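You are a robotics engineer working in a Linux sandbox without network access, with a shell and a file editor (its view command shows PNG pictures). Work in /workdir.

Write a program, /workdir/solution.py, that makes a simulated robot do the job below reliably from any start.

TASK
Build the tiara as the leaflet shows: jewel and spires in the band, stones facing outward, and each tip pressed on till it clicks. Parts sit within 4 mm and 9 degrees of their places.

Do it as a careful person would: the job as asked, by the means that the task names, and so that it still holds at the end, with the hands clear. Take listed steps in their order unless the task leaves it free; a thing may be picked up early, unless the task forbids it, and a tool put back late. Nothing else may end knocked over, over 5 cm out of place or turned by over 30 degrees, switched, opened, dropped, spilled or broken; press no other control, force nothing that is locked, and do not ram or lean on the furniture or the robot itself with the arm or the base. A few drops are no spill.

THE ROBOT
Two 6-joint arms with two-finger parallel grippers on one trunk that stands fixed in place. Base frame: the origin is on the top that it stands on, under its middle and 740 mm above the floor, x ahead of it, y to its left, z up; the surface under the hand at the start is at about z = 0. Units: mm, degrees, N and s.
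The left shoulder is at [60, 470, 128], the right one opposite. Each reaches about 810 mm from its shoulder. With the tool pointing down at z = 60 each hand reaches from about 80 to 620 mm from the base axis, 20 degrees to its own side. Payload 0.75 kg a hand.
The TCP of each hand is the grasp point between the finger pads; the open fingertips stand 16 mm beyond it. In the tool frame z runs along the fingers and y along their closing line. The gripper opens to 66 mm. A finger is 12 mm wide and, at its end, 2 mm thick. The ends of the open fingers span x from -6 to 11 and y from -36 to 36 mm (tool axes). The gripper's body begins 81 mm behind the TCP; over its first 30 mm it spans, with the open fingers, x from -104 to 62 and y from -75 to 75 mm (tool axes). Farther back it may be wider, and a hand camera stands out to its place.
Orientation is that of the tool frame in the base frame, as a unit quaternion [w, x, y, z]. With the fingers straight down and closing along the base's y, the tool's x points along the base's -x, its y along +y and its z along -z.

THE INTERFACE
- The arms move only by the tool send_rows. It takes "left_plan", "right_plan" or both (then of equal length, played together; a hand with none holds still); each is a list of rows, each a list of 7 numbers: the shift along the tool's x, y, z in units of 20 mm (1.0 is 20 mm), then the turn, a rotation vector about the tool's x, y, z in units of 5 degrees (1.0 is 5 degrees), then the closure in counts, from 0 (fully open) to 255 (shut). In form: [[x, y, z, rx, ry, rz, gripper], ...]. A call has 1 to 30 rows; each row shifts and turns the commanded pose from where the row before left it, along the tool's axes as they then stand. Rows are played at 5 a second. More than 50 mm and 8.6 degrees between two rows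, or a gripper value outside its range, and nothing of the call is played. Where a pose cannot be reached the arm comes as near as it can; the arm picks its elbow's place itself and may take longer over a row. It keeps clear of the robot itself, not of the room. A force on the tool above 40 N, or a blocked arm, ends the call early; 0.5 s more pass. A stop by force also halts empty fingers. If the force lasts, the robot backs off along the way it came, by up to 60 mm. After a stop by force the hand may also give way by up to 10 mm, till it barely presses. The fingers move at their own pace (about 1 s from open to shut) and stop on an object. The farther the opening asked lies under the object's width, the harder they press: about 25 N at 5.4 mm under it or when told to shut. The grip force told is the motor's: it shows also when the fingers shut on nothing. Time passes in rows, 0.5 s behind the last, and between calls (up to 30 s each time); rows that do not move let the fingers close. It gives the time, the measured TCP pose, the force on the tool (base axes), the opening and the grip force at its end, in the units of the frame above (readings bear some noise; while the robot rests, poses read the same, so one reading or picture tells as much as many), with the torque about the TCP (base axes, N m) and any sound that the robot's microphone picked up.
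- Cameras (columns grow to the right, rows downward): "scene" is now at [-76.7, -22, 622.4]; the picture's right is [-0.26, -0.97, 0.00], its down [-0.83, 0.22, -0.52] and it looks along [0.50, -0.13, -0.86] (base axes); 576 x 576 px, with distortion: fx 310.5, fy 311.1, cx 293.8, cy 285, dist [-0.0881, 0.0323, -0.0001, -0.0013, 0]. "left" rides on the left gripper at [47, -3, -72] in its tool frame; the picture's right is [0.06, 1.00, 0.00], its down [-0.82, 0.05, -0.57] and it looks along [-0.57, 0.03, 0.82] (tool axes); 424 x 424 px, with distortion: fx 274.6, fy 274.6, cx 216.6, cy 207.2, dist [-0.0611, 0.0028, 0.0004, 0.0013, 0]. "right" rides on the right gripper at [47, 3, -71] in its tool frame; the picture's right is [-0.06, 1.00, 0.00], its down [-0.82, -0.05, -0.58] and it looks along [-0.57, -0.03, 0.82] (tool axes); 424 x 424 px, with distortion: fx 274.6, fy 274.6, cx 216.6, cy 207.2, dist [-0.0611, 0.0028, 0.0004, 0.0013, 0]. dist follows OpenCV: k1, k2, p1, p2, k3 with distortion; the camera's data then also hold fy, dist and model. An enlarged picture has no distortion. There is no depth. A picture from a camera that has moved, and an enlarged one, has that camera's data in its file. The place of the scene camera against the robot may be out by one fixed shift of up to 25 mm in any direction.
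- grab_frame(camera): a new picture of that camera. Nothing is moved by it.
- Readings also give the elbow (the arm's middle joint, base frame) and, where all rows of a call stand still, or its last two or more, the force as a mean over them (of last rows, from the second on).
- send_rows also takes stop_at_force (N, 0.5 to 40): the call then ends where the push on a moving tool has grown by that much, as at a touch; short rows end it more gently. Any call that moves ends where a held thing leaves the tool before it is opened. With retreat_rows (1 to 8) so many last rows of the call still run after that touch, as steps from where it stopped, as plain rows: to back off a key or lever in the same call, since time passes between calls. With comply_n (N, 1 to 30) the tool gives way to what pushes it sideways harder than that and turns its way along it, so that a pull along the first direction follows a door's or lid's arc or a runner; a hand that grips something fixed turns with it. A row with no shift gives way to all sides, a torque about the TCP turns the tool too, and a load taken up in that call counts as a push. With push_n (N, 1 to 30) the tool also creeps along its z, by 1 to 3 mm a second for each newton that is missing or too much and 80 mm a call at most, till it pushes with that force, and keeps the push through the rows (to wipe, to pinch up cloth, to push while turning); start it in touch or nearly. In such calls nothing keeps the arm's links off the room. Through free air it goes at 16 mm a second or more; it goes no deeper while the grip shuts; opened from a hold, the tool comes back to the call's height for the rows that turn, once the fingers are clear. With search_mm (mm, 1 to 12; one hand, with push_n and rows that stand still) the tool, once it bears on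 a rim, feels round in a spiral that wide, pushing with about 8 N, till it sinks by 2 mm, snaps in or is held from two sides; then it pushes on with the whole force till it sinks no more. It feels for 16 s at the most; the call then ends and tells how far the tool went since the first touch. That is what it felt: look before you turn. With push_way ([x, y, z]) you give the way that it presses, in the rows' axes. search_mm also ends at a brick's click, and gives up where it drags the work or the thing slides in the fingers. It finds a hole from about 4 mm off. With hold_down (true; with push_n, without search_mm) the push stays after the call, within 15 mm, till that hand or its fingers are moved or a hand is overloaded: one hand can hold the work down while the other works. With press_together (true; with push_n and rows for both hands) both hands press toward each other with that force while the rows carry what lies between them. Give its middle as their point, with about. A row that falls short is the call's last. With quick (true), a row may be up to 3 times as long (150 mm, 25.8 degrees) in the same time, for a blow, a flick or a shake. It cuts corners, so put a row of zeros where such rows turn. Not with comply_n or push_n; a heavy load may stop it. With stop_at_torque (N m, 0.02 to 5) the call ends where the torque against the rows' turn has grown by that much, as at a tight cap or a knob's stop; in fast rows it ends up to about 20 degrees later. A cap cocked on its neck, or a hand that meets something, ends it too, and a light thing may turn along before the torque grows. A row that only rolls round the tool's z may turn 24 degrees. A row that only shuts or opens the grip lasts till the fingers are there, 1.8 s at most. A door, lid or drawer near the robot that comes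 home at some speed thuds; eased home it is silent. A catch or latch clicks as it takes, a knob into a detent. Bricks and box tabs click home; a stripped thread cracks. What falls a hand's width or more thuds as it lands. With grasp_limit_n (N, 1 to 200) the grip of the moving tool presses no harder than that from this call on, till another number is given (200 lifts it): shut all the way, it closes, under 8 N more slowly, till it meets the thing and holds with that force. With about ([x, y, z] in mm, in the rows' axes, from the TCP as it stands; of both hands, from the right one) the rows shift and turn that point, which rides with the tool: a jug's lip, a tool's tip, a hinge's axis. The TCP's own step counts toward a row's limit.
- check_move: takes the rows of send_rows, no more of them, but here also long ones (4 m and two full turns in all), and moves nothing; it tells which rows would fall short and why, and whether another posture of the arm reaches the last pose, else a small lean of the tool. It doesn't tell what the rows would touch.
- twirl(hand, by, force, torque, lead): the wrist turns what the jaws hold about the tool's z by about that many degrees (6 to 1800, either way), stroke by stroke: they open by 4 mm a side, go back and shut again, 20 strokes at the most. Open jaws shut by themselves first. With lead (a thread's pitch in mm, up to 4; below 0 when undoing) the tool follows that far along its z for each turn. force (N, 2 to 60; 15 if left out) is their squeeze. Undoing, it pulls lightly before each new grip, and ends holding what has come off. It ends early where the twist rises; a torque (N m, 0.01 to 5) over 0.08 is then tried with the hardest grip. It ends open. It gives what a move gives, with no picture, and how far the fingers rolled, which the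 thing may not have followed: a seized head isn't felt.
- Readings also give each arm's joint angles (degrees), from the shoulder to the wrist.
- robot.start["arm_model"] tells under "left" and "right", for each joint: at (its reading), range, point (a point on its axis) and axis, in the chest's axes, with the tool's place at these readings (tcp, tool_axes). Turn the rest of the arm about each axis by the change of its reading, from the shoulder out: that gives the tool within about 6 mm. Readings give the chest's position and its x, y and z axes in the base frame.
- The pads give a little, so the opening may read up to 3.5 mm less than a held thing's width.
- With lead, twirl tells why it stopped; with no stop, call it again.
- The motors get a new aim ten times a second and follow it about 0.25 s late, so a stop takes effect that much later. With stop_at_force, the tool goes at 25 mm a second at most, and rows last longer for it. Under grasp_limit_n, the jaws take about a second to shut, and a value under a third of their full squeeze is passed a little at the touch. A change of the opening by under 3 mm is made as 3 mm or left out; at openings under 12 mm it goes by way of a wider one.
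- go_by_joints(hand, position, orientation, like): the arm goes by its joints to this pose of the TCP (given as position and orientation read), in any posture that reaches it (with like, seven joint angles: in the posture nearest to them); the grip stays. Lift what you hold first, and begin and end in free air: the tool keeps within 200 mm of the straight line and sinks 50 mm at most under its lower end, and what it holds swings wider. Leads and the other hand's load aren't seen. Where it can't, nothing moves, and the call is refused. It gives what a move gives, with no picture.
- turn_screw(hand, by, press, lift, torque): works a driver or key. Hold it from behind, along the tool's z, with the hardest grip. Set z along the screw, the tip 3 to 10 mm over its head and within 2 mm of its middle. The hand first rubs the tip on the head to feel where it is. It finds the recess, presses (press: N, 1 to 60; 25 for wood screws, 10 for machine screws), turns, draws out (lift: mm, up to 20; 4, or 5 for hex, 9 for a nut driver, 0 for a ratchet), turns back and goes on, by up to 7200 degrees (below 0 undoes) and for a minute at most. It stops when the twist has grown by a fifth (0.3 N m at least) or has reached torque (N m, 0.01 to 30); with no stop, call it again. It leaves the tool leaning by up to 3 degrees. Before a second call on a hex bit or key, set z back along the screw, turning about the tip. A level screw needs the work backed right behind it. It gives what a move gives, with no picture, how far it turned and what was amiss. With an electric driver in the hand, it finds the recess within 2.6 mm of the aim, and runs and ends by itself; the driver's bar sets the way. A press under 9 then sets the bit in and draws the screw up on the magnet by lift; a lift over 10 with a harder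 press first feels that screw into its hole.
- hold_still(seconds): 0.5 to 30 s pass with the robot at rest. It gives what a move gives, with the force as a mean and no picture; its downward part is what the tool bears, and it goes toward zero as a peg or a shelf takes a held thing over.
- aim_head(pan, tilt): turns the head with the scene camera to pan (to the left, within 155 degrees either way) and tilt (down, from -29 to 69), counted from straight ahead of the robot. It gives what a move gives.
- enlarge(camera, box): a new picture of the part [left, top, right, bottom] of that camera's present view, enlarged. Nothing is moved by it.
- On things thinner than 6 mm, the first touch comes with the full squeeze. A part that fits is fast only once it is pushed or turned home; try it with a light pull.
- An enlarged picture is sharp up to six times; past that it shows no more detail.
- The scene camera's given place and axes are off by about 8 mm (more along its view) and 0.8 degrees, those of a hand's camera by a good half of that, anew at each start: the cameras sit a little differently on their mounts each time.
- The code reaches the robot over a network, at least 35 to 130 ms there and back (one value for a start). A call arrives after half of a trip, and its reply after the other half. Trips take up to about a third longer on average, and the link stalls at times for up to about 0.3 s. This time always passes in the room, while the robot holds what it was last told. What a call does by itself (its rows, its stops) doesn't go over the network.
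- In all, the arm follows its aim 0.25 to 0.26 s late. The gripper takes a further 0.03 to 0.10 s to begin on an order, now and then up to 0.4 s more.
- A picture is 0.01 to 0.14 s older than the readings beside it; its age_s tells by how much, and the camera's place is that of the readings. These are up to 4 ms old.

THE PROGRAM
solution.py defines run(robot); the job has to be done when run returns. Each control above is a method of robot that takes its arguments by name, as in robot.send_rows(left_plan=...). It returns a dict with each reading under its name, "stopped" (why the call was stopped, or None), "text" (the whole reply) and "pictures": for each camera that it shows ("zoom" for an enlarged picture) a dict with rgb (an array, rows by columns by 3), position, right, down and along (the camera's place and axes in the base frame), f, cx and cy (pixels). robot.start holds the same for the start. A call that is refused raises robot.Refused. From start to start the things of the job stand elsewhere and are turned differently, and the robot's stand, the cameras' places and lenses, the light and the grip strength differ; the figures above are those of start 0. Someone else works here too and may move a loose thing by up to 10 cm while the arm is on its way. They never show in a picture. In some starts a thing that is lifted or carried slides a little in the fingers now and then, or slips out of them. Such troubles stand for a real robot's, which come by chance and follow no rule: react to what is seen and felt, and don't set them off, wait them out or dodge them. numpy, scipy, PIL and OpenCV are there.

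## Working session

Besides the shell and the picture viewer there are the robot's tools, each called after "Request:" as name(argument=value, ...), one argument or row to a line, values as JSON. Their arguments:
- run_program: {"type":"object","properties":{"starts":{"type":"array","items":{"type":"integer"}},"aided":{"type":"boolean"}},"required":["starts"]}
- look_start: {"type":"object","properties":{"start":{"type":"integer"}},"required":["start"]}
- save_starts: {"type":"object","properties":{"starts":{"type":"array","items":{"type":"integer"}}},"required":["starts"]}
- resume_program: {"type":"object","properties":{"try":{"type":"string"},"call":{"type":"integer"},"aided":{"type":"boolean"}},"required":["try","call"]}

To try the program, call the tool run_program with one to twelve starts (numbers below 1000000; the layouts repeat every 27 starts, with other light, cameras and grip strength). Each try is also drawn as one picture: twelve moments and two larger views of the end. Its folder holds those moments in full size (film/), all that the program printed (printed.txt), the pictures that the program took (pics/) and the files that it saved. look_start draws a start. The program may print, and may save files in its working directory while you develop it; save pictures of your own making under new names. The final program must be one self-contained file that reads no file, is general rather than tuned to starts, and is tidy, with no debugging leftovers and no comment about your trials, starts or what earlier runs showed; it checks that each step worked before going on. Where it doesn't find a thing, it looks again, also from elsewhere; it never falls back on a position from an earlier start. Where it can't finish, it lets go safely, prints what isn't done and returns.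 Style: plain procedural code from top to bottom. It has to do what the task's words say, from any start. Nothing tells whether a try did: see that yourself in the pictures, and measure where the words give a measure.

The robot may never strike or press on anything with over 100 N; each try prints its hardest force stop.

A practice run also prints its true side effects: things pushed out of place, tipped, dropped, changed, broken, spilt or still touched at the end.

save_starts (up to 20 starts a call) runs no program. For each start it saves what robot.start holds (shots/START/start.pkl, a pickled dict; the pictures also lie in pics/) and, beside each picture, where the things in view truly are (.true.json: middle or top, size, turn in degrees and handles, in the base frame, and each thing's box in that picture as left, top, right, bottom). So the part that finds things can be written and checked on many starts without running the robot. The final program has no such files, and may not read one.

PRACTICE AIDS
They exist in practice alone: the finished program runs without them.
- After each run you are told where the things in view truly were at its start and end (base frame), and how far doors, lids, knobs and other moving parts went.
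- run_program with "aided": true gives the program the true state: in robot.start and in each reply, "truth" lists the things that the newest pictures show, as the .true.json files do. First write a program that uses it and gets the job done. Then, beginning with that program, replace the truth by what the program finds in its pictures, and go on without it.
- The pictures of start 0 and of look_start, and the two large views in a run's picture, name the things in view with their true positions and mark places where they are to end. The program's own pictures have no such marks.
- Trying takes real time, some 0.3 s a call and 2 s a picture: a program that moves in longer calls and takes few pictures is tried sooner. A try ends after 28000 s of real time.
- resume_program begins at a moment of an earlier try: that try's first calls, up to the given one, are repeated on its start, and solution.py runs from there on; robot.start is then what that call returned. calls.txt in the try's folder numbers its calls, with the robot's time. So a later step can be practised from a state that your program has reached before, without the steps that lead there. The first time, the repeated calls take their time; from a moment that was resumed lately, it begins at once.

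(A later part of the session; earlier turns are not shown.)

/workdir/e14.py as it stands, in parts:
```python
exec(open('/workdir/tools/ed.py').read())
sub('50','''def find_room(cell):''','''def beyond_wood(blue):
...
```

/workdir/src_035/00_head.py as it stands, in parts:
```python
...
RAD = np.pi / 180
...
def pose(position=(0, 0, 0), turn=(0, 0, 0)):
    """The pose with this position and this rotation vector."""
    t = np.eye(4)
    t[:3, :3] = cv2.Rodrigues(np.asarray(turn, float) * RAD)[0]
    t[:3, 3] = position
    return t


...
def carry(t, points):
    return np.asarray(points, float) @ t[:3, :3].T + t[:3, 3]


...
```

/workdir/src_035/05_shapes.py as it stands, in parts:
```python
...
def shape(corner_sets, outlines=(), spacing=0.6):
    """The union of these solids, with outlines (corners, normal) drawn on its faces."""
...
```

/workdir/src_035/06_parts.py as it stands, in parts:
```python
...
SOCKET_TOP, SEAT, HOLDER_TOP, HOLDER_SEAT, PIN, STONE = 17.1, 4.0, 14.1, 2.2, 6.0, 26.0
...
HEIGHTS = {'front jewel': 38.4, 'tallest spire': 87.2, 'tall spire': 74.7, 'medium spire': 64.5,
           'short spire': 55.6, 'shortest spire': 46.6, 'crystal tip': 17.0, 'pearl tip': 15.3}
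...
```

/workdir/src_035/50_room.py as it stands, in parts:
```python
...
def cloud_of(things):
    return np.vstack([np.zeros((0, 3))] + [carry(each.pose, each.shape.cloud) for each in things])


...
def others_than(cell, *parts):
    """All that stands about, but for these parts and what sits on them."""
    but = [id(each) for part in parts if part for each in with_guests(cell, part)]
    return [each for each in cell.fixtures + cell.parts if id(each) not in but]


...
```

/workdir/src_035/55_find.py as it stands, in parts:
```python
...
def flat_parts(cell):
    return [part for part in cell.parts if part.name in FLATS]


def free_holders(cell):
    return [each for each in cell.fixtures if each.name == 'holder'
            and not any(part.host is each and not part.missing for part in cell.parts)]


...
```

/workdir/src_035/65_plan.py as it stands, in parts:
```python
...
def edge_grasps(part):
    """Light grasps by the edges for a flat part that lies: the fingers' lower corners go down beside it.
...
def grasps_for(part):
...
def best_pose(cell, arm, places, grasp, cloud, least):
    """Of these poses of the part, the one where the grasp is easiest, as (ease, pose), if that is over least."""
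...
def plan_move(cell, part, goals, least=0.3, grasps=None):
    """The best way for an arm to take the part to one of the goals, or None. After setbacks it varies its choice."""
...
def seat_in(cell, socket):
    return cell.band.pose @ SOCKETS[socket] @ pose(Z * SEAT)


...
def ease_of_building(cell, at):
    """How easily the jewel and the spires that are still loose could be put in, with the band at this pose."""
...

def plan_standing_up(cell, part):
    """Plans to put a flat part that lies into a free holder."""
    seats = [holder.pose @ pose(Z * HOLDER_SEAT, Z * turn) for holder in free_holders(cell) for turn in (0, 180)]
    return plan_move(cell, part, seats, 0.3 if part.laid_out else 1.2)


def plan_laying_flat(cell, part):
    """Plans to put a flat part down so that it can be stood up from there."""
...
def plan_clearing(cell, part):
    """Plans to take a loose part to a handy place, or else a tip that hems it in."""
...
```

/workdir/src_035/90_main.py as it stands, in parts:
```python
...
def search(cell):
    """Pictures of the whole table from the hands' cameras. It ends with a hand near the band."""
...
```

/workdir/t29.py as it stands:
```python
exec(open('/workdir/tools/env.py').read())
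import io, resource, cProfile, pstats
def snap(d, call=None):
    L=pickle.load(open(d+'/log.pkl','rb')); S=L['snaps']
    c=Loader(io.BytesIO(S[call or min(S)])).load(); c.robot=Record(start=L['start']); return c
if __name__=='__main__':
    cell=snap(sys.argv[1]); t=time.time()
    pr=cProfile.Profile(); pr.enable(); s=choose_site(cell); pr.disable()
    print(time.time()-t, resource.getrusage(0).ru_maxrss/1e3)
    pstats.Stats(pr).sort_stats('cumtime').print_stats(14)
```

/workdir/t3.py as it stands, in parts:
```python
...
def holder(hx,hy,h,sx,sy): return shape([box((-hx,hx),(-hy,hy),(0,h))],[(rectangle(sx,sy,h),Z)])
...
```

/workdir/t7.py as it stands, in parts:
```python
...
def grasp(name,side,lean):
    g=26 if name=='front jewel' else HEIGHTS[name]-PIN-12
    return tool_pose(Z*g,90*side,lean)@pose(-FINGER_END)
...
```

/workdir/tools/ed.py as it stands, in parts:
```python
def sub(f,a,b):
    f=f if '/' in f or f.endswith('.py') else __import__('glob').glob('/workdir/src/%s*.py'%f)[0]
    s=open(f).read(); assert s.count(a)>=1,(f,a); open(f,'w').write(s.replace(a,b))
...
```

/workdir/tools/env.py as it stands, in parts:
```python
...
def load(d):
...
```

View /workdir/v/s.png

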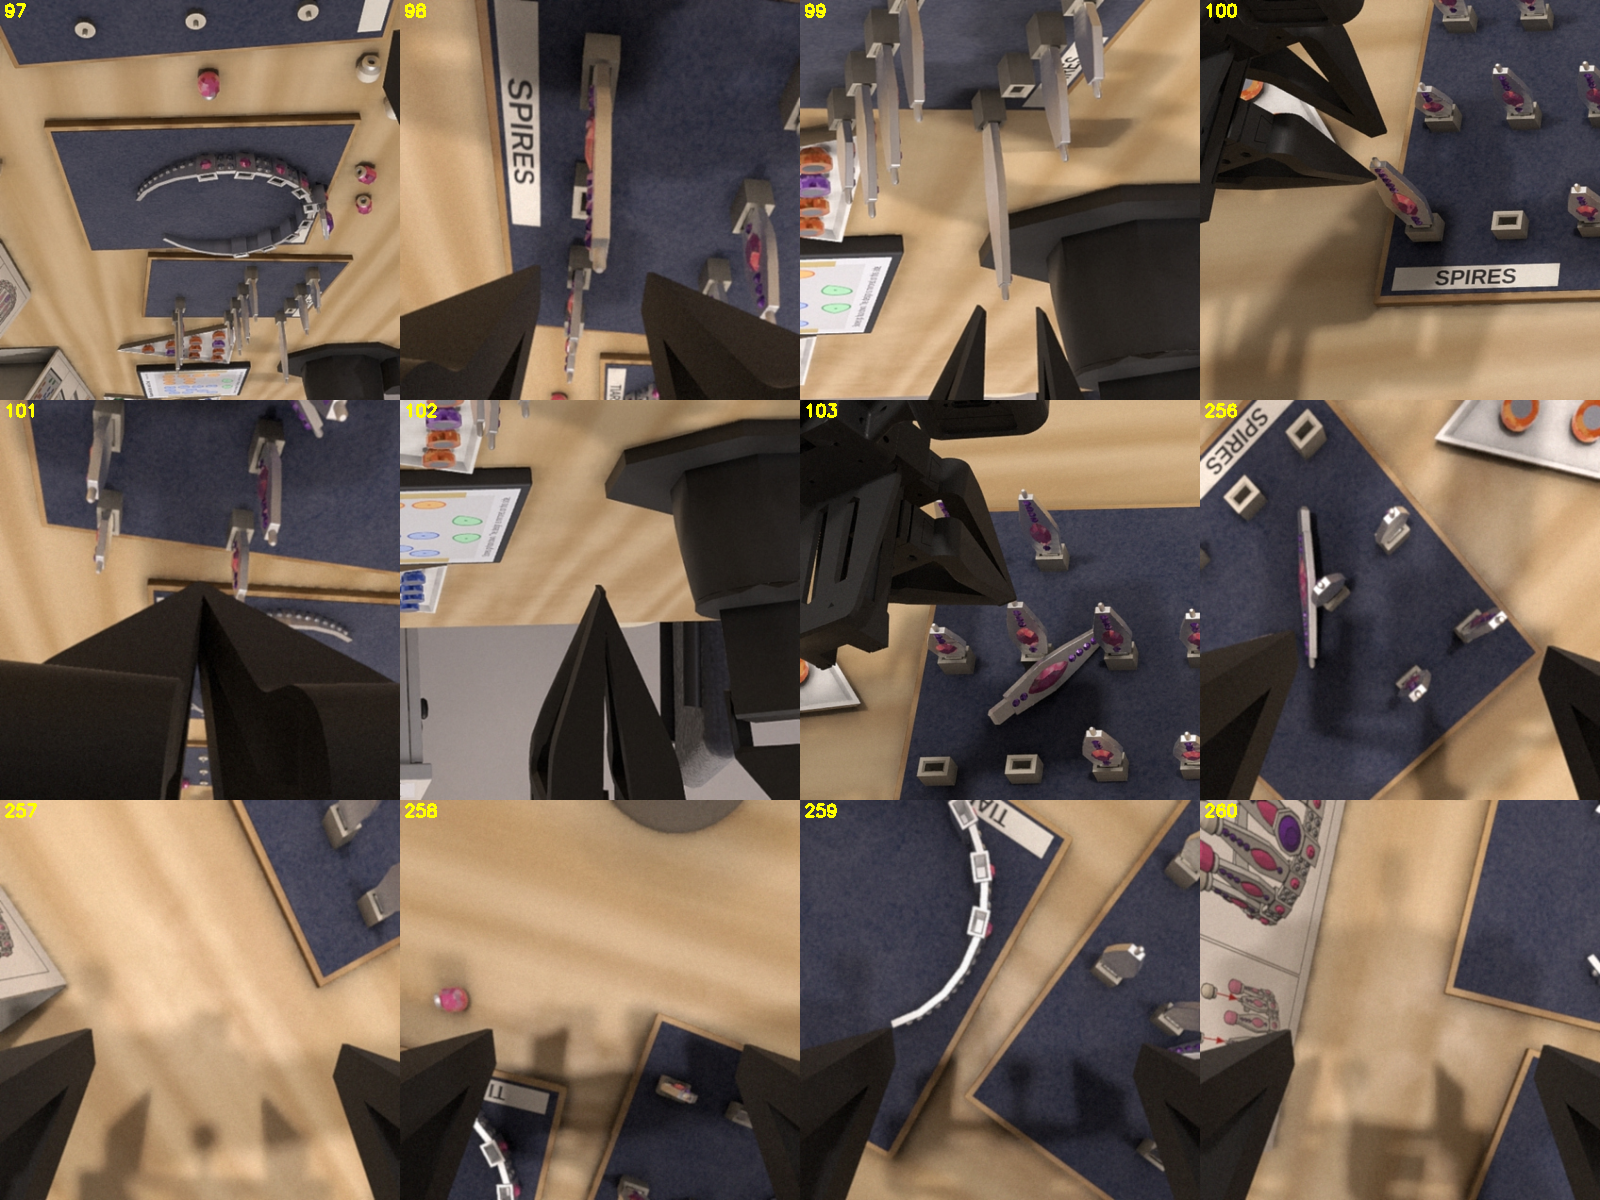

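```bash
cd /workdir && export OMP_NUM_THREADS=1 && cat > tools/order.py <<'E'
# which runs finished their steps out of the leaflet's order (by the last PLAN before each SITS True)
import sys,glob,re
O=['front jewel','tallest spire','tall spire','medium spire','short spire','shortest spire','crystal tip','pearl tip']
for pat in sys.argv[1:]:
  for d in sorted(glob.glob(pat)):
    try: L=open(d+'/notes.txt').read().split('\n')
    except: continue
    seq=[];last=None
    for l in L:
        m=re.search(r'PLAN (\w+ (?:jewel|spire|tip))',l)
        if m: last=m.group(1)
        if 'SITS True' in l and last: seq.append(O.index(last))
    if seq!=sorted(seq): print(d,seq)
E
python tools/order.py 'runs/02[5-9]*' 'runs/03*'; cat src/00_head.py | sed -n 1,102p; cat src/06_parts.py; cat src/70_setup.py
```

```text
runs/026_start75 [1, 2, 2, 3, 2, 2, 3, 4, 4, 5, 5, 2, 2, 1, 2, 1, 2, 1, 2, 1, 2, 1, 1, 1, 2]
runs/026_start83 [0, 1, 2, 2, 3, 3, 4, 4, 5, 5, 6, 6, 6, 7, 7, 7, 7, 6]
runs/032_start102 [2, 2, 3, 3, 4, 4, 5, 5, 1, 6, 6, 6, 6, 6, 7, 7, 7, 7]
runs/035_start93 [0, 2, 2, 3, 3, 4, 4, 5, 5, 1, 6, 6, 6, 6, 6, 7, 7, 7, 7]
"""Builds the tiara: jewel and spires go into the band, then the tips are pressed on.

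Poses are 4x4 matrices in the base frame; lengths are in mm and angles in degrees.
"""
from types import SimpleNamespace as Record

import cv2
import numpy as np
from scipy.ndimage import gaussian_filter1d
from scipy.optimize import linear_sum_assignment
from scipy.sparse.csgraph import dijkstra
from scipy.spatial import ConvexHull, cKDTree
from scipy.spatial.transform import Rotation

X, Y, Z = np.eye(3)
RAD = np.pi / 180


class Trouble(Exception):
    """A step that can't be completed."""


class OutOfReach(Trouble):
    """A step that can't be begun as things lie."""


# ---------------------------------------------------------------- geometry

def unit(v):
    v = np.asarray(v, float)
    return v / np.maximum(np.linalg.norm(v, axis=-1, keepdims=True), 1e-12)


def heading(azimuth):
    return np.array([np.cos(azimuth * RAD), np.sin(azimuth * RAD), 0.0])


def azimuth_of(v):
    return np.arctan2(v[1], v[0]) / RAD


def wrap(angle):
    return (angle + 180) % 360 - 180


def pose(position=(0, 0, 0), turn=(0, 0, 0)):
    """The pose with this position and this rotation vector."""
    t = np.eye(4)
    t[:3, :3] = cv2.Rodrigues(np.asarray(turn, float) * RAD)[0]
    t[:3, 3] = position
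    return t


def frame(position, x, z):
    """The pose with its z axis along z and its x axis as near to x as may be."""
    z = unit(z)
    y = unit(np.cross(z, x))
    t = np.eye(4)
    t[:3] = np.column_stack([np.cross(y, z), y, z, position])
    return t


def inverse(t):
    return np.linalg.inv(t)


def carry(t, points):
    return np.asarray(points, float) @ t[:3, :3].T + t[:3, 3]


def turn_of(t):
    return Rotation.from_matrix(t[:3, :3]).as_rotvec() / RAD


def shifted(t, shift):
    return pose(shift) @ t


def raised(t, height):
    return shifted(t, Z * height)


def gap_between(a, b):
    """Shift and turn, in base axes, that take pose a to pose b."""
    return np.r_[b[:3, 3] - a[:3, 3], turn_of(b @ inverse(a))]


def is_near(a, b, shift, turn):
    """Whether two poses differ by less than this shift and this turn."""
    return (np.linalg.norm(gap_between(a, b).reshape(2, 3), axis=1) < (shift, turn)).all()


def nudged(t, step):
    """Pose t after a shift and a turn about its own origin, both in base axes."""
    return pose(t[:3, 3] + step[:3], step[3:]) @ shifted(t, -t[:3, 3])


def tool_pose(position, azimuth, lean=0.0):
    """The tool pointing down, its camera toward azimuth and its body leaning to that side."""
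    return pose(position, Z * azimuth) @ pose(turn=Y * lean) @ pose(turn=X * 180)


# ---------------------------------------------------------------- the kit and the hand
# The jewel and the spires have their origin under the tab and their stones toward x. A tip has its
# origin under the collar. The band has its origin under the ring's centre and its front toward x.

SOCKET_TOP, SEAT, HOLDER_TOP, HOLDER_SEAT, PIN, STONE = 17.1, 4.0, 14.1, 2.2, 6.0, 26.0
SOCKETS = {k: pose(turn=Z * 22 * k) @ pose((72, 0, 0)) for k in range(-4, 5)} | {'front': pose((81.25, 0, 0))}
HEIGHTS = {'front jewel': 38.4, 'tallest spire': 87.2, 'tall spire': 74.7, 'medium spire': 64.5,
           'short spire': 55.6, 'shortest spire': 46.6, 'crystal tip': 17.0, 'pearl tip': 15.3}
SPIRES = ('tallest spire', 'tall spire', 'medium spire', 'short spire', 'shortest spire')
FLATS = ('front jewel', *SPIRES)
TIPS = ('crystal tip', 'pearl tip')
INSERTIONS = [('front jewel', 'front')] + [(SPIRES[abs(k)], k) for k in (0, 1, -1, 2, -2, 3, -3, 4, -4)]
PRESSINGS = [('crystal tip', k) for k in (0, 2, -2, 4, -4)] + [('pearl tip', k) for k in (1, -1, 3, -3)]
NOWHERE = pose(-500 * Z)
HOLDERS = [pose((-69.8 + 68 * row, 70 - 47 * column, 0), Z * 180)
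           for row, columns in enumerate((4, 4, 2)) for column in range(columns)]
PEGS = [pose((x, y, 0)) for x in (-60, 0, 60) for y in (-50, 0, 50)]


def band_shape():
    def wall(angles, radius, height):
        return [[heading(angle) * r + Z * z for angle in pair for r in (radius - 1.85, radius + 1.85)
                 for z in (0, height)] for pair in zip(angles, angles[1:])]
    solids = [carry(socket, box((-4.65, 4.65), (-7.15, 7.15), (0, SOCKET_TOP))) for socket in SOCKETS.values()]
    solids += wall(np.arange(-88, 89, 22), 74.3, 15)
    solids += wall(np.linspace(90, 146, 5), 73.8, 9) + wall(np.linspace(-90, -146, 5), 73.8, 9)
    return shape(solids, [(carry(socket, rectangle(3.37, 5.85, SOCKET_TOP)), Z) for socket in SOCKETS.values()])


def spire_shape(height):
    top = height - PIN
    outline = zip((6.85, 10.5, 7.6, 4.0), 13.8 + (top - 13.8) * np.array([0, 0.39, 0.72, 1]))
    return shape([plate(outline, 1.95), plate([(4.6, 0), (4.6, 14)], 1.95),
                  lathed([(1.55, top - 1), (1.55, height - 1), (0.95, height)], 12)])


def jewel_shape():
    stone = carry(pose(Z * STONE, Y * 90), lathed([(9.9, 1.9), (5.5, 7)], 12))
    return shape([plate([(5.1, 13.6), (12.4, 20.9), (12.4, 31.1), (5.1, 38.4)], 2), stone,
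                  plate([(4.6, 0), (4.6, 14)], 1.95)])


def tip_shape(profile):
    return shape([lathed([(5, 0), (5, 3)]), lathed(profile)], [(lathed([(2.8, 0)]), -Z)])


SHAPES = {name: spire_shape(HEIGHTS[name]) for name in SPIRES} | {
    'front jewel': jewel_shape(), 'band': band_shape(),
    'crystal tip': tip_shape([(4.6, 2.8), (6.92, 5.25), (6.92, 12.8), (5, 15.8), (0.2, 17.1)]),
    'pearl tip': tip_shape([(4.6, 2.8), (7, 5), (7, 11), (5.4, 14), (2.2, 15.3)]),
    'holder': shape([box((-5.5, 5.5), (-8.1, 8.1), (0, HOLDER_TOP))], [(rectangle(2.4, 5.2, HOLDER_TOP), Z)]),
    'peg': shape([lathed([(5.5, 0), (5.5, 4)]), lathed([(1.4, 3), (1.4, 9)], 8)])}

FINGER_END = np.array([3.55, 0, 15.5])
FINGER_SECTIONS = [[(-1.5, 0, 15.5), (8.6, 0, 15.5), (-1.5, 1.65, 15.5), (8.6, 1.65, 15.5)],
                   [(-15.3, 4.1, -22), (15.8, 4.1, -22), (-18, 15.8, -22), (17, 15.8, -22)],
                   box((-28, 26), (6.5, 29), [-45]), box((-30, 32), (6.5, 31), [-78])]
FINGER_TIP = shape([np.vstack(FINGER_SECTIONS[:2])])
FINGER_ROOT = shape([np.vstack(FINGER_SECTIONS[1:])], spacing=2)
SIDE_CAMERA = [(x, y, z) for x, z in ((-100, -92), (-114, -118), (-55, -148), (-44, -118)) for y in (-27, 27)]
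HAND = shape([box((-33, 29), (-81, 81), (-105, -74)), box((25, 67), (-16, 16), (-102, -69)), SIDE_CAMERA,
              box((-44, 44), (-44, 44), (-225, -100))], spacing=4)
FOREARM = shape([box((-33, 33), (-45, 45), (-33, 290))], spacing=6)
UPPER_ARM = shape([carry(pose(turn=Y * 11.2), lathed([(45, 150), (62, 290), (62, 320), (30, 360)], 12))], spacing=6)


def thing(name, at, form=None):
    return Record(name=name, pose=at, shape=form or SHAPES[name], host=None, socket=None,
                  missing=False, laid_out=False, close_ups=[])


# ---------------------------------------------------------------- getting ready

# Views of the mats for each arm: mat, point on it, the tool's azimuth and lean.
SURVEY = {
    'right': [(BAND_MAT, (-40, -90), 180, 0), (BAND_MAT, (-60, 80), 150, -15), (TIP_MAT, (-70, 20), 90, -10),
              (BAND_MAT, (0, -90), -20, -20), (BAND_MAT, (-70, -60), -60, 10), (SPIRE_MAT, (-20, -70), -90, 25),
              (BAND_MAT, (-60, 20), -120, 20)],
    'left': [(SPIRE_MAT, (-40, -70), 180, 0), (SPIRE_MAT, (-60, -20), -150, -15), (SPIRE_MAT, (-70, 60), -90, -10),
             (SPIRE_MAT, (0, 0), 20, -20), (SPIRE_MAT, (-70, -60), 60, 10), (BAND_MAT, (-20, 60), 90, 25),
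             (SPIRE_MAT, (-60, 40), 120, 20)]}


def calibrate_fingers(cell, arm):
    """Updates the filter with where the arm's camera sees its open fingers. Tells whether it saw them well."""
    tool = tool_of(arm)
    corners = np.vstack(FINGER_SECTIONS[:2]) + Y * arm.opening / 2
    fingers = thing('fingers', tool, shape([corners, corners * [1, -1, 1]]))
    views = [look(cell, arm, carry(tool, (0, side * (arm.opening / 2 + 3), 8)), 36) for side in (1, -1)]
    for view in views:
        view.screens = []
    if fit(views, fingers, [], freedom(tool, (1, 1, 1), (0.2, 0.2, 0.3)), 0.02) < 0.5:
        return False
    miss = carry(inverse(tool) @ fingers.pose, FINGER_END) - FINGER_END
    lever = np.cross(np.eye(3), carry(inverse(arm.mount), FINGER_END)).T * RAD
    rates = np.zeros((3, len(cell.state)))
    rates[:, ERRORS_AT[arm.name]][:, -6:] = -arm.mount[:3, :3] @ np.hstack([np.eye(3), lever])
    gain = cell.covariance @ rates.T @ np.linalg.inv(rates @ cell.covariance @ rates.T + np.eye(3) * 0.12 ** 2)
    cell.covariance = cell.covariance - gain @ rates @ cell.covariance
    use_state(cell, cell.state + gain @ miss)
    return True


def survey(cell, arm):
    """Calibrates an arm and its camera from several views of the mats."""
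    good, fingers_seen = 0, False
    for mat, (x, y), azimuth, lean in SURVEY[arm.name]:
        for aside in (0, -40, 40, -80, 80):
            target = facing(arm, carry(cell.mats[mat], (x, y + aside, 0)), azimuth, lean, 270)
            target[2, 3], target[0, 3] = max(target[2, 3], 160), min(target[0, 3], 330)
            if feasible(cell, arm, target, obstacles(cell, arm), margin=20) is not None:
                travel(cell, arm, target)
                good += calibrate(cell, look(cell, arm))
                fingers_seen = fingers_seen or good >= 4 and calibrate_fingers(cell, arm)
                break
    park(cell, arm)
    if good < 3 or not (fingers_seen or calibrate_fingers(cell, arm)):
        raise Trouble('the %s arm could not be calibrated' % arm.name)


def find_workplace(cell):
    """Finds the mats and the room with the scene camera, turning the head if need be."""
    for aim in (None, (-22, 58), (-12, 52), (-30, 64)):
        if aim:
            cell.robot.aim_head(pan=aim[0], tilt=aim[1])
            cell.scene_given = picture_pose(cell.robot.grab_frame(camera='scene')['pictures']['scene'])
        start_filter(cell)
        if find_mats(cell):
            for mat in range(3):
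                calibrate(cell, look(cell, None, cell.mats[mat][:3, 3], 330))
            if find_room(cell):
                return
    raise Trouble('the mats and the leaflet were not found')


def get_ready(cell):
    """Clears the scene camera's view, finds the mats and the room, and calibrates all three cameras."""
    for arm, y in ((cell.left, 400), (cell.right, -410)):
        path = [arm.q - [0, 7, 0, 0, 0, 0], joints_for(arm, tool_pose((310, y, 240), 180))]
        follow(cell, arm, path, 32, FULL_OPENING, free=False)
    find_workplace(cell)
    cell.fixtures = [thing('holder', np.eye(4)) for _ in HOLDERS] + [thing('peg', np.eye(4)) for _ in PEGS]
    for arm in cell.arms:
        lay_out_mats(cell)
        cell.parts = [thing(SPIRES[0], holder.pose) for holder in free_holders(cell)]      # stand-ins, to keep clear of
        survey(cell, arm)
        find_room(cell)
    cell.band = thing('band', NOWHERE)
    cell.band.missing = True
    cell.parts = [cell.band] + [thing(name, NOWHERE) for name, _ in INSERTIONS]
```

```bash
cd /workdir && cat src/60_move.py; grep -n "OutOfReach" src/*.py; ls t4*.py t5*.py; head -30 t50.py
```

```text
# ---------------------------------------------------------------- moving

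RAISES = [(0, 0), (-7, -9), (-16, 0), (0, -20), (-24, -24)]
ROOM = 14.0
JOINT_LEVERS = np.array([9, 9, 7, 4, 4, 2])


def moving_things(cell, arm, q, opening=None):
    things = limbs(arm, q, opening)
    if arm.load:
        change = things[4].pose @ arm.hold @ inverse(arm.load.pose)
        things += [thing(part.name, change @ part.pose) for part in with_guests(cell, arm.load)]
    return things


def feasible(cell, arm, target, cloud, opening=None, margin=10.0):
    """Joint readings for this pose of the tool, if it is in easy reach and clear by the margin."""
    q = nominal_joints(arm, target)
    if q is None or joint_room(q) < 0:
        return None
    q = joints_for(arm, target, q)
    if q is None or clearance(cell, moving_things(cell, arm, q, opening), cloud, margin) < margin:
        return None
    return q


def way_is_free(cell, arm, start, end, cloud, margin):
    """Whether the straight way in joint space keeps clear by the margin."""
    shares = np.linspace(0, 1, int(np.abs(end - start) @ JOINT_LEVERS / 22) + 3)[1:-1]
    return all(clearance(cell, moving_things(cell, arm, start + share * (end - start)), cloud, margin) >= margin
               for share in sorted(shares, key=lambda share: share * len(shares) * 0.618 % 1))


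def way_up(cell, arm, q, cloud):
    """Joint readings straight up from q till the arm is well clear, and the room that it has there."""
    path, room = [], []
    while q is not None and len(path) < 8 and max(room, default=0) < ROOM:
        path.append(q)
        room.append(clearance(cell, moving_things(cell, arm, q), cloud, ROOM))
        q = joints_for(arm, raised(tool_of(arm, q), 15), q)
        q = q if q is not None and joint_room(q) > -8 else None
    return path[:np.argmax(room) + 1], max(room)


def route(cell, arm, start, goal, cloud, margin):
    """Joint readings that lead from start to goal, raising the arm on the way as far as need be."""
    if way_is_free(cell, arm, start, goal, cloud, margin):
        return [goal]
    lifted = [joints_for(arm, raised(tool_of(arm, q), rise), q) for q in (start, goal) for rise in (0, 35, 75, 125)]
    vias = [q + [0, shoulder, elbow, 0, 0, 0] for q in lifted if q is not None for shoulder, elbow in RAISES]
    nodes = [start, goal] + [q for q in vias if joint_room(q) > -8
                             and clearance(cell, moving_things(cell, arm, q), cloud, ROOM) >= ROOM]
    lengths = np.abs(np.array(nodes)[:, None] - nodes) @ JOINT_LEVERS + 40
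    checked = set()
    while True:
        following = dijkstra(lengths, indices=1, return_predecessors=True)[1]
        if following[0] < 0:
            raise Trouble('no free way for the %s arm' % arm.name)
        path = [0]
        while path[-1] != 1:
            i, j = path[-1], following[path[-1]]
            if (i, j) not in checked and not way_is_free(cell, arm, nodes[i], nodes[j], cloud, margin):
                lengths[i, j] = lengths[j, i] = 0
                break
            checked.add((i, j))
            path.append(j)
        else:
            return [nodes[i] for i in path[1:]]


def travel(cell, arm, target, opening=None):
    """Takes the tool straight up till it is clear, over by a free way, and straight down to the target."""
    goal = joints_for(arm, target)
    if goal is None:
        raise Trouble('the %s arm is at the end of its reach' % arm.name)
    align_aim(cell, arm)
    cloud = obstacles(cell, arm)
    up, room_here = way_up(cell, arm, arm.q, cloud)
    if opening is not None and abs(opening - arm.opening) > 3:
        if len(up) > 1:
            follow(cell, arm, up[1:], 8)
        set_grip(cell, arm, opening)
        up, room_here = way_up(cell, arm, arm.q, cloud)
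    down, room_there = way_up(cell, arm, goal, cloud)
    over = route(cell, arm, up[-1], down[-1], cloud, min(room_here, room_there) - 3)
    follow(cell, arm, up[1:] + over + down[-2::-1], [8] * len(up[1:]) + [32] * len(over) + [8] * len(down[1:]))


def glide(cell, arm, target, stride=5.0, free=True, push=0.0):
    """Takes the tool along a straight line to the target."""
    path, here, q = [], tool_of(arm), arm.q
    gap = gap_between(here, target)
    for share in np.linspace(0, 1, int(np.abs(gap).max() / 15) + 2)[1:]:
        q = joints_for(arm, nudged(here, gap * share), q)
        if q is None:
            raise Trouble('the %s arm is at the end of its reach' % arm.name)
        path.append(q)
    follow(cell, arm, path, stride, free=free, push=push)


def home_in(cell, arm, target, point, tolerance, tries=6):
    """Corrects the tool's pose till this point of it is within the tolerance. Gives the error that is left."""
    for attempt in range(tries + 1):
        miss = carry(target, point) - carry(tool_of(arm), point)
        if np.linalg.norm(miss) < tolerance * (1 + attempt / 8) or attempt == tries:
            note('home_in', attempt, miss)  #DBG
            return miss
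        glide(cell, arm, target)


def set_grip(cell, arm, opening):
    play(cell, arm, [arm.aim], opening)


def facing(arm, point, azimuth, lean, distance, above=0.2):
    """The tool's pose from which its camera sees the point at this distance, this far above the picture's middle."""
    tool = tool_pose((0, 0, 0), azimuth, lean)
    return shifted(tool, point - carry(tool @ arm.mount, unit([0, -above, 1]) * distance))


def park(cell, arm):
    """Takes the arm out of the way, to where its camera watches the band."""
    band = cell.mats[BAND_MAT][:3, 3]
    cloud = obstacles(cell, arm)
    for x, z, lean in ((330, 190, 20), (350, 190, 8), (350, 230, 0), (310, 260, 0)):
        position = np.array([x, 340 if arm is cell.left else -440, z])
        target = tool_pose(position, azimuth_of(position - band), lean)
        q = feasible(cell, arm, target, cloud, FULL_OPENING)
        if q is not None:
            if np.abs(q - arm.q).max() > 2:
                travel(cell, arm, target, FULL_OPENING)
                loosen_mats(cell, (2, 0.2, 0.2))
                calibrate(cell, look(cell, arm, band, 330))
            return
    raise Trouble('no place to park the %s arm' % arm.name)


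def faces(camera, point):
    p = carry(inverse(camera), point)
    return np.abs(p[:2]).max() < 0.72 * p[2]


def look_from_all(cell, point, span):
    """Enlarged pictures of the point from every camera that faces it."""
    arms = [arm for arm in cell.arms if faces(camera_pose(cell, arm), point)]
    return [look(cell, arm, point, span) for arm in (*arms, None)]


src/00_head.py:23:class OutOfReach(Trouble):
src/80_work.py:97:        raise OutOfReach('a %s lies where it cannot be gripped' % part.name)
src/80_work.py:274:    raise OutOfReach('no %s is within reach' % name)
src/80_work.py:284:            raise OutOfReach('no %s was found' % name)
src/80_work.py:300:    raise OutOfReach('no way was found to put a %s on' % name)
src/90_main.py:145:        except OutOfReach:
t4.py
t40.py
t41.py
t42.py
t43.py
t44.py
t45.py
t46.py
t47.py
t48.py
t49.py
t5.py
t50.py
t51.py
t52.py
t53.py
t54.py
t55.py
t56.py
t57.py
t58.py
# end pictures: the last enlarged scene picture that shows the whole band, from the pictures that the program took
import sys,glob,json,re,cv2,numpy as np
ims=[]
for d in sorted(glob.glob(sys.argv[1])):
    J=sorted(glob.glob(d+'/pics/*_zoom.json'),key=lambda f:int(re.findall(r'(\d+)_zoom',f)[0]))[-45:]
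    best=None
    for f in J:
        j=json.load(open(f)); 
        if j['position'][2]>500: best=best or []; best.append((f,j))
    print(d,len(J),len(best),list(best[0][1])) if len(ims)==0 else 0
    ims.append(best)
```

```bash
cd /workdir && export OMP_NUM_THREADS=1 && grep -E "TROUBLE|LACK" runs/026_start83/notes.txt | cut -c1-150 | head; grep -E "TROUBLE|LYING|PLAN" runs/032_start102/notes.txt | cut -c1-150 | head -12; cat > t59.py <<'E'
exec(open('/workdir/t29.py').read().split("if __name__")[0])
def show(p): return None if p is None else (p.part.name,p.arm.name,round(p.ease,1),p.grasp.opening,p.goal[:3,3].round())
for d,call in (('runs/035_start93',273),('runs/032_start102',None)):
    cell=snap(d,call)
    if call is None:
        L=pickle.load(open(d+'/log.pkl','rb')); print(sorted(L['snaps'])[:5])
    part=[p for p in flat_parts(cell) if p.host is None and not p.missing][0]
    tree=cKDTree(cloud_of([part])[:,:2]); gap=lambda e: tree.query(e.pose[:2,3])[0]
    st=sorted([p for p in flat_parts(cell) if p.host and p.host.name=='holder'],key=gap)
    print(d,part.name,[(p.name,round(gap(p))) for p in st],[round(gap(h)) for h in free_holders(cell)])
    allp=list(cell.parts)
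    for n in range(0,5):
        t=time.time()
        cell.parts=[p for p in allp if not any(p is s for s in st[:n])]
        print(n,show(plan_standing_up(cell,part)),show(plan_laying_flat(cell,part)),round(time.time()-t))
E
python t59.py
```

```text
[787 v329] TROUBLE a crystal tip lies where it cannot be gripped
[849 v387] TROUBLE a crystal tip lies where it cannot be gripped
[906 v444] LACK [] [0, 0]
[996 v497] LACK [] [0, 0]
[996 v497] TROUBLE a crystal tip lies where it cannot be gripped
[1344 v682] TROUBLE a crystal tip lies where it cannot be gripped
[1401 v739] TROUBLE a crystal tip lies where it cannot be gripped
[1458 v796] LACK [] [0, 0]
[1548 v849] LACK [] [0, 0]
[1607 v864] TROUBLE a crystal tip lies where it cannot be gripped
[300 v70] LYING tallest spire 0.67 [229.81  56.07  18.32] [ 0.74 -0.67 -0.11] 6.838685964873785e-05
[300 v70] PLAN tallest spire right ease 2.3 opening 16 lean [44, 51] [197.67  85.12  23.19] [ 222.34 -173.24   12.56]
[361 v90] TROUBLE the tallest spire does not sit in its socket
[445 v169] LYING tallest spire 0.40 [ 191.48 -161.84    3.66] [-1.    0.   -0.07] 0.9764153485173492
[445 v169] PLAN tallest spire right ease 0.4 opening 27 lean [49, 45] [ 234.99 -161.91    6.56] [ 219.74 -175.74   12.53]
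[452 v172] TROUBLE a tallest spire lies where it cannot be gripped
[536 v251] LYING tallest spire 0.40 [ 518.73 -189.05    9.6 ] [-0.07 -1.    0.06] 0.5305003363187422
[638 v316] LYING tallest spire 0.40 [ 186.88 -159.79    8.96] [-0.98 -0.04 -0.21] 0.9749616173008323
[638 v316] PLAN tallest spire right ease 3.4 opening 31 lean [47, 55] [ 229.44 -158.18   18.32] [ 219.6  -175.28   12.71]
[644 v319] TROUBLE the tallest spire is not where it was
[731 v401] LYING tallest spire 0.40 [ 179.98 -160.61    2.1 ] [-1.    0.01  0.  ] 0.925303833032755
[731 v401] PLAN tall spire right ease 4.0 opening 16 lean [35, 35] [302.44 125.98  10.08] [ 232.01 -199.88   12.72]
runs/035_start93 tallest spire [('medium spire', 8), ('medium spire', 17), ('shortest spire', 43), ('tall spire', 58), ('short spire', 58), ('short spire', 61), ('tall spire', 89), ('shortest spire', 96)] [37, 29]
0 None None 2
1 None None 2
2 None None 2
3 None None 2
4 None ('tallest spire', 'left', np.float64(0.2), 16, array([145.,  96.,  10.])) 2
[300, 361, 445, 452, 638]
runs/032_start102 tallest spire [('medium spire', 14), ('medium spire', 19), ('short spire', 50), ('shortest spire', 56), ('short spire', 56), ('tall spire', 62), ('shortest spire', 93), ('tall spire', 99)] [55, 31]
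0 None ('tallest spire', 'right', np.float64(4.2), 16, array([  79., -224.,   10.])) 2
1 None ('tallest spire', 'right', np.float64(4.2), 16, array([  79., -224.,   10.])) 2
2 None ('tallest spire', 'right', np.float64(4.2), 16, array([  79., -224.,   10.])) 2
3 ('tallest spire', 'right', np.float64(1.8), 16, array([229., -12.,  10.])) ('tallest spire', 'right', np.float64(4.5), 16, array([ 128., -166.,   10.])) 2
4 ('tallest spire', 'right', np.float64(1.8), 16, array([229., -12.,  10.])) ('tallest spire', 'right', np.float64(4.5), 16, array([ 128., -166.,   10.])) 2
```

```bash
cd /workdir && export OMP_NUM_THREADS=1 && sed -n '/^def clearance/,/^$/p;/^def limbs/,/^$/p;/^def cloud_of/,/^$/p;/^def others_than/,/^$/p;/^def obstacles/,/^$/p;/^def lay_out_mats/,/^$/p;/^def put(/,/^$/p' src/*.py; cat > t59.py <<'E'
exec(open('/workdir/t29.py').read().split("if __name__")[0])
import itertools
def show(p): return None if p is None else (p.part.name,p.arm.name,round(p.ease,1),p.grasp.opening,p.goal[:3,3].round())
for d,call in (('runs/035_start93',273),):
    cell=snap(d,call)
    part=[p for p in flat_parts(cell) if p.host is None and not p.missing][0]
    tree=cKDTree(cloud_of([part])[:,:2]); gap=lambda e: tree.query(e.pose[:2,3])[0]
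    st=sorted([p for p in flat_parts(cell) if p.host and p.host.name=='holder'],key=gap)
    print([(p.name,p.pose[:2,3].round()) for p in st])
    bare=cloud_of(others_than(cell,part,*st))
    for nm,G in (('face',grasps_for(part)),('edge',edge_grasps(part))):
      for arm in cell.arms:
        for k,g in enumerate(G):
            e,at=best_pose(cell,arm,[part.pose],g,bare,0.05)
            if at is not None:
                es=[best_pose(cell,arm,[part.pose],g,cloud_of([s]),-0.99)[0] for s in st]
                print(nm,arm.name,k,'%.1f'%e,'lean',int(np.arccos(-(at@g.tool)[2,2])/RAD),np.round(es,1))
E
python t59.py
```

```text
def lay_out_mats(cell):
    """Puts the mats, with their holders and pegs and what stands in them, where the filter has them."""
    mats = [carry(mat, box((-x - 5, x + 5), (-y - 5, y + 5), (-30, 0)))
            for mat, (x, y) in zip(cell.mats, MAT_HALF_SIZES)]
    cell.floors = [convex(corners) for corners in [box((-900, 900), (-900, 900), (-300, 0)), *mats]]
    places = [cell.mats[SPIRE_MAT] @ holder for holder in HOLDERS] + [cell.mats[TIP_MAT] @ peg for peg in PEGS]
    for fixture, place in zip(cell.fixtures, places):
        put(cell, fixture, place)

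def put(cell, part, at):
    """Notes the part's new pose, and with it the poses of all that sits on the part."""
    for guest in cell.parts:
        if guest.host is part:
            put(cell, guest, at @ inverse(part.pose) @ guest.pose)
    part.pose = at

def limbs(arm, q=None, opening=None):
    """The arm's moving parts, as things."""
    frames = chain(arm.bent_links, arm.q if q is None else q)
    q = arm.q if q is None else q
    jaws = [frames[-1] @ np.diag([1, side, 1, 1]) @ pose(Y * (arm.opening if opening is None else opening) / 2)
            for side in (1, -1)]
    return [thing('finger', jaw, form) for form in (FINGER_TIP, FINGER_ROOT) for jaw in jaws] + [
        thing('hand', frames[-1], HAND), thing('forearm', frames[2] @ pose(turn=Y * q[2]), FOREARM),
        thing('upper arm', frames[1] @ pose(turn=Y * q[1]), UPPER_ARM)]

def cloud_of(things):
    return np.vstack([np.zeros((0, 3))] + [carry(each.pose, each.shape.cloud) for each in things])

def others_than(cell, *parts):
    """All that stands about, but for these parts and what sits on them."""
    but = [id(each) for part in parts if part for each in with_guests(cell, part)]
    return [each for each in cell.fixtures + cell.parts if id(each) not in but]

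def obstacles(cell, arm):
    """Points on all that stands about, and on the other arm."""
    return cloud_of(others_than(cell, arm.load) + limbs(other_arm(cell, arm)))

def clearance(cell, moving, cloud, limit=25.0):
    """How near the moving things come to the points or to the room, up to the limit."""
    points = cloud_of(moving)
    for solid in cell.floors + cell.walls:
        limit = min(limit, distance_to(solid, points).min())
    return distance_from(moving, cloud, limit) if limit > 0 else limit

[('medium spire', array([268., 134.])), ('medium spire', array([263.,  87.])), ('shortest spire', array([273., 180.])), ('tall spire', array([336., 126.])), ('short spire', array([258.,  41.])), ('short spire', array([196.,  95.])), ('tall spire', array([341., 173.])), ('shortest spire', array([190.,  48.]))]
face left 0 0.1 lean 24 [-0.1  0.1  0.1 -1.   0.1  0.1 -1.   0.1]
face left 20 0.2 lean 42 [ 0.2  0.2  0.2 -1.   0.2  0.2  0.2  0.2]
face left 21 1.8 lean 31 [ 1.8  1.1  1.8 -1.   1.8  1.8 -1.   1.8]
face left 22 2.8 lean 24 [ 0.2  1.1  2.8 -1.   2.8  2.8 -1.   2.8]
face left 23 0.3 lean 27 [-1.   2.1  2.2  2.7  2.7  2.7 -1.   2.7]
face left 45 0.4 lean 31 [ 0.4  0.4  0.4 -1.   0.4  0.4  0.4  0.4]
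face left 46 2.5 lean 24 [ 1.5  1.1  2.5 -1.   2.5  2.5 -1.   2.5]
face left 47 1.2 lean 27 [-0.4  1.2  1.2 -0.3  1.2  1.2 -1.   1.2]
```

```bash
cd /workdir && export OMP_NUM_THREADS=1 && cat tools/ed.py && cat > /tmp/e.py <<'E'
exec(open('/workdir/tools/ed.py').read())
sub('65','''def plan_standing_up(cell, part):
    """Plans to put a flat part that lies into a free holder."""
    seats = [holder.pose @ pose(Z * HOLDER_SEAT, Z * turn) for holder in free_holders(cell) for turn in (0, 180)]
    return plan_move(cell, part, seats, 0.3 if part.laid_out else 1.2)
''','''def free_seats(cell):
    return [holder.pose @ pose(Z * HOLDER_SEAT, Z * turn) for holder in free_holders(cell) for turn in (0, 180)]


def plan_standing_up(cell, part):
    """Plans to put a flat part that lies into a free holder."""
    return plan_move(cell, part, free_seats(cell), 0.3 if part.laid_out else 1.2)


def plan_making_room(cell, part):
    """Plans to move a spire that stands in the way of a fallen part into a free holder where it doesn't."""
    standing = [each for each in flat_parts(cell) if each.host and each.host.name == 'holder' and not each.missing]
    bare, moves = cloud_of(others_than(cell, part, *standing)), []
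    for arm in cell.arms:
        for grasp in grasps_for(part):
            def ease_beside(cloud):
                return best_pose(cell, arm, [part.pose], grasp, cloud, 0)[0]
            ease = ease_beside(bare)
            blocking = [each for each in standing if ease > 0.3 and ease_beside(cloud_of([each])) <= 0.3]
            if blocking:
                spire = max(blocking, key=lambda each: HEIGHTS[each.name])
                seats = [at for at in free_seats(cell) if ease_beside(carry(at, spire.shape.cloud)) > 0.3]
                if len(seats) >= 2 * len(blocking):
                    moves.append((min(ease, 2.5) + grasp.merit / 4 - 2 * len(blocking), spire, seats))
    plans = (plan_move(cell, spire, seats, 1.2) for _, spire, seats in sorted(moves, key=lambda move: -move[0]))
    return next(filter(None, plans), None)
''')
E
python /tmp/e.py; cat > t60.py <<'E'
exec(open('/workdir/t29.py').read().split("if __name__")[0])
def show(p): return None if p is None else (p.part.name,p.arm.name,round(float(p.ease),1),p.goal[:2,3].round())
def resolve(cell,part,socket,log):
    for n in range(5):
        p=plan_move(cell,part,[seat_in(cell,socket)]) or plan_standing_up(cell,part) or plan_clearing(cell,part)
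        if p: log.append(('OK',show(p))); return n
        t=time.time(); p=plan_making_room(cell,part); log.append((show(p),round(time.time()-t)))
        if not p: return None
        p.part.host=min(free_holders(cell),key=lambda h:np.linalg.norm(h.pose[:3,3]-p.goal[:3,3])); p.part.pose=p.goal
if __name__=='__main__' and len(sys.argv)==1:
    cell=snap('runs/035_start93',273)
    part=[p for p in flat_parts(cell) if p.host is None and not p.missing][0]
    log=[]; print(resolve(cell,part,0,log),log)
    print(ease_of_building(cell,cell.band.pose))
E
python t60.py
```

```text
def sub(f,a,b):
    f=f if '/' in f or f.endswith('.py') else __import__('glob').glob('/workdir/src/%s*.py'%f)[0]
    s=open(f).read(); assert s.count(a)>=1,(f,a); open(f,'w').write(s.replace(a,b))
def func(f,name,text):
    """replaces a whole top-level function"""
    import re
    f=__import__('glob').glob('/workdir/src/%s*.py'%f)[0]; s=open(f).read()
    m=re.search(r'^def %s\(.*?(?=^\S|\Z)'%name,s,re.S|re.M); assert m,name
    open(f,'w').write(s[:m.start()]+(text.strip('\n')+'\n\n\n' if text.strip() else '')+s[m.end():])
1 [(('tall spire', 'left', 5.0, array([206., 189.])), 0), ('OK', ('tallest spire', 'left', 0.2, array([145.,  96.])))]
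0.8527461178009663
```

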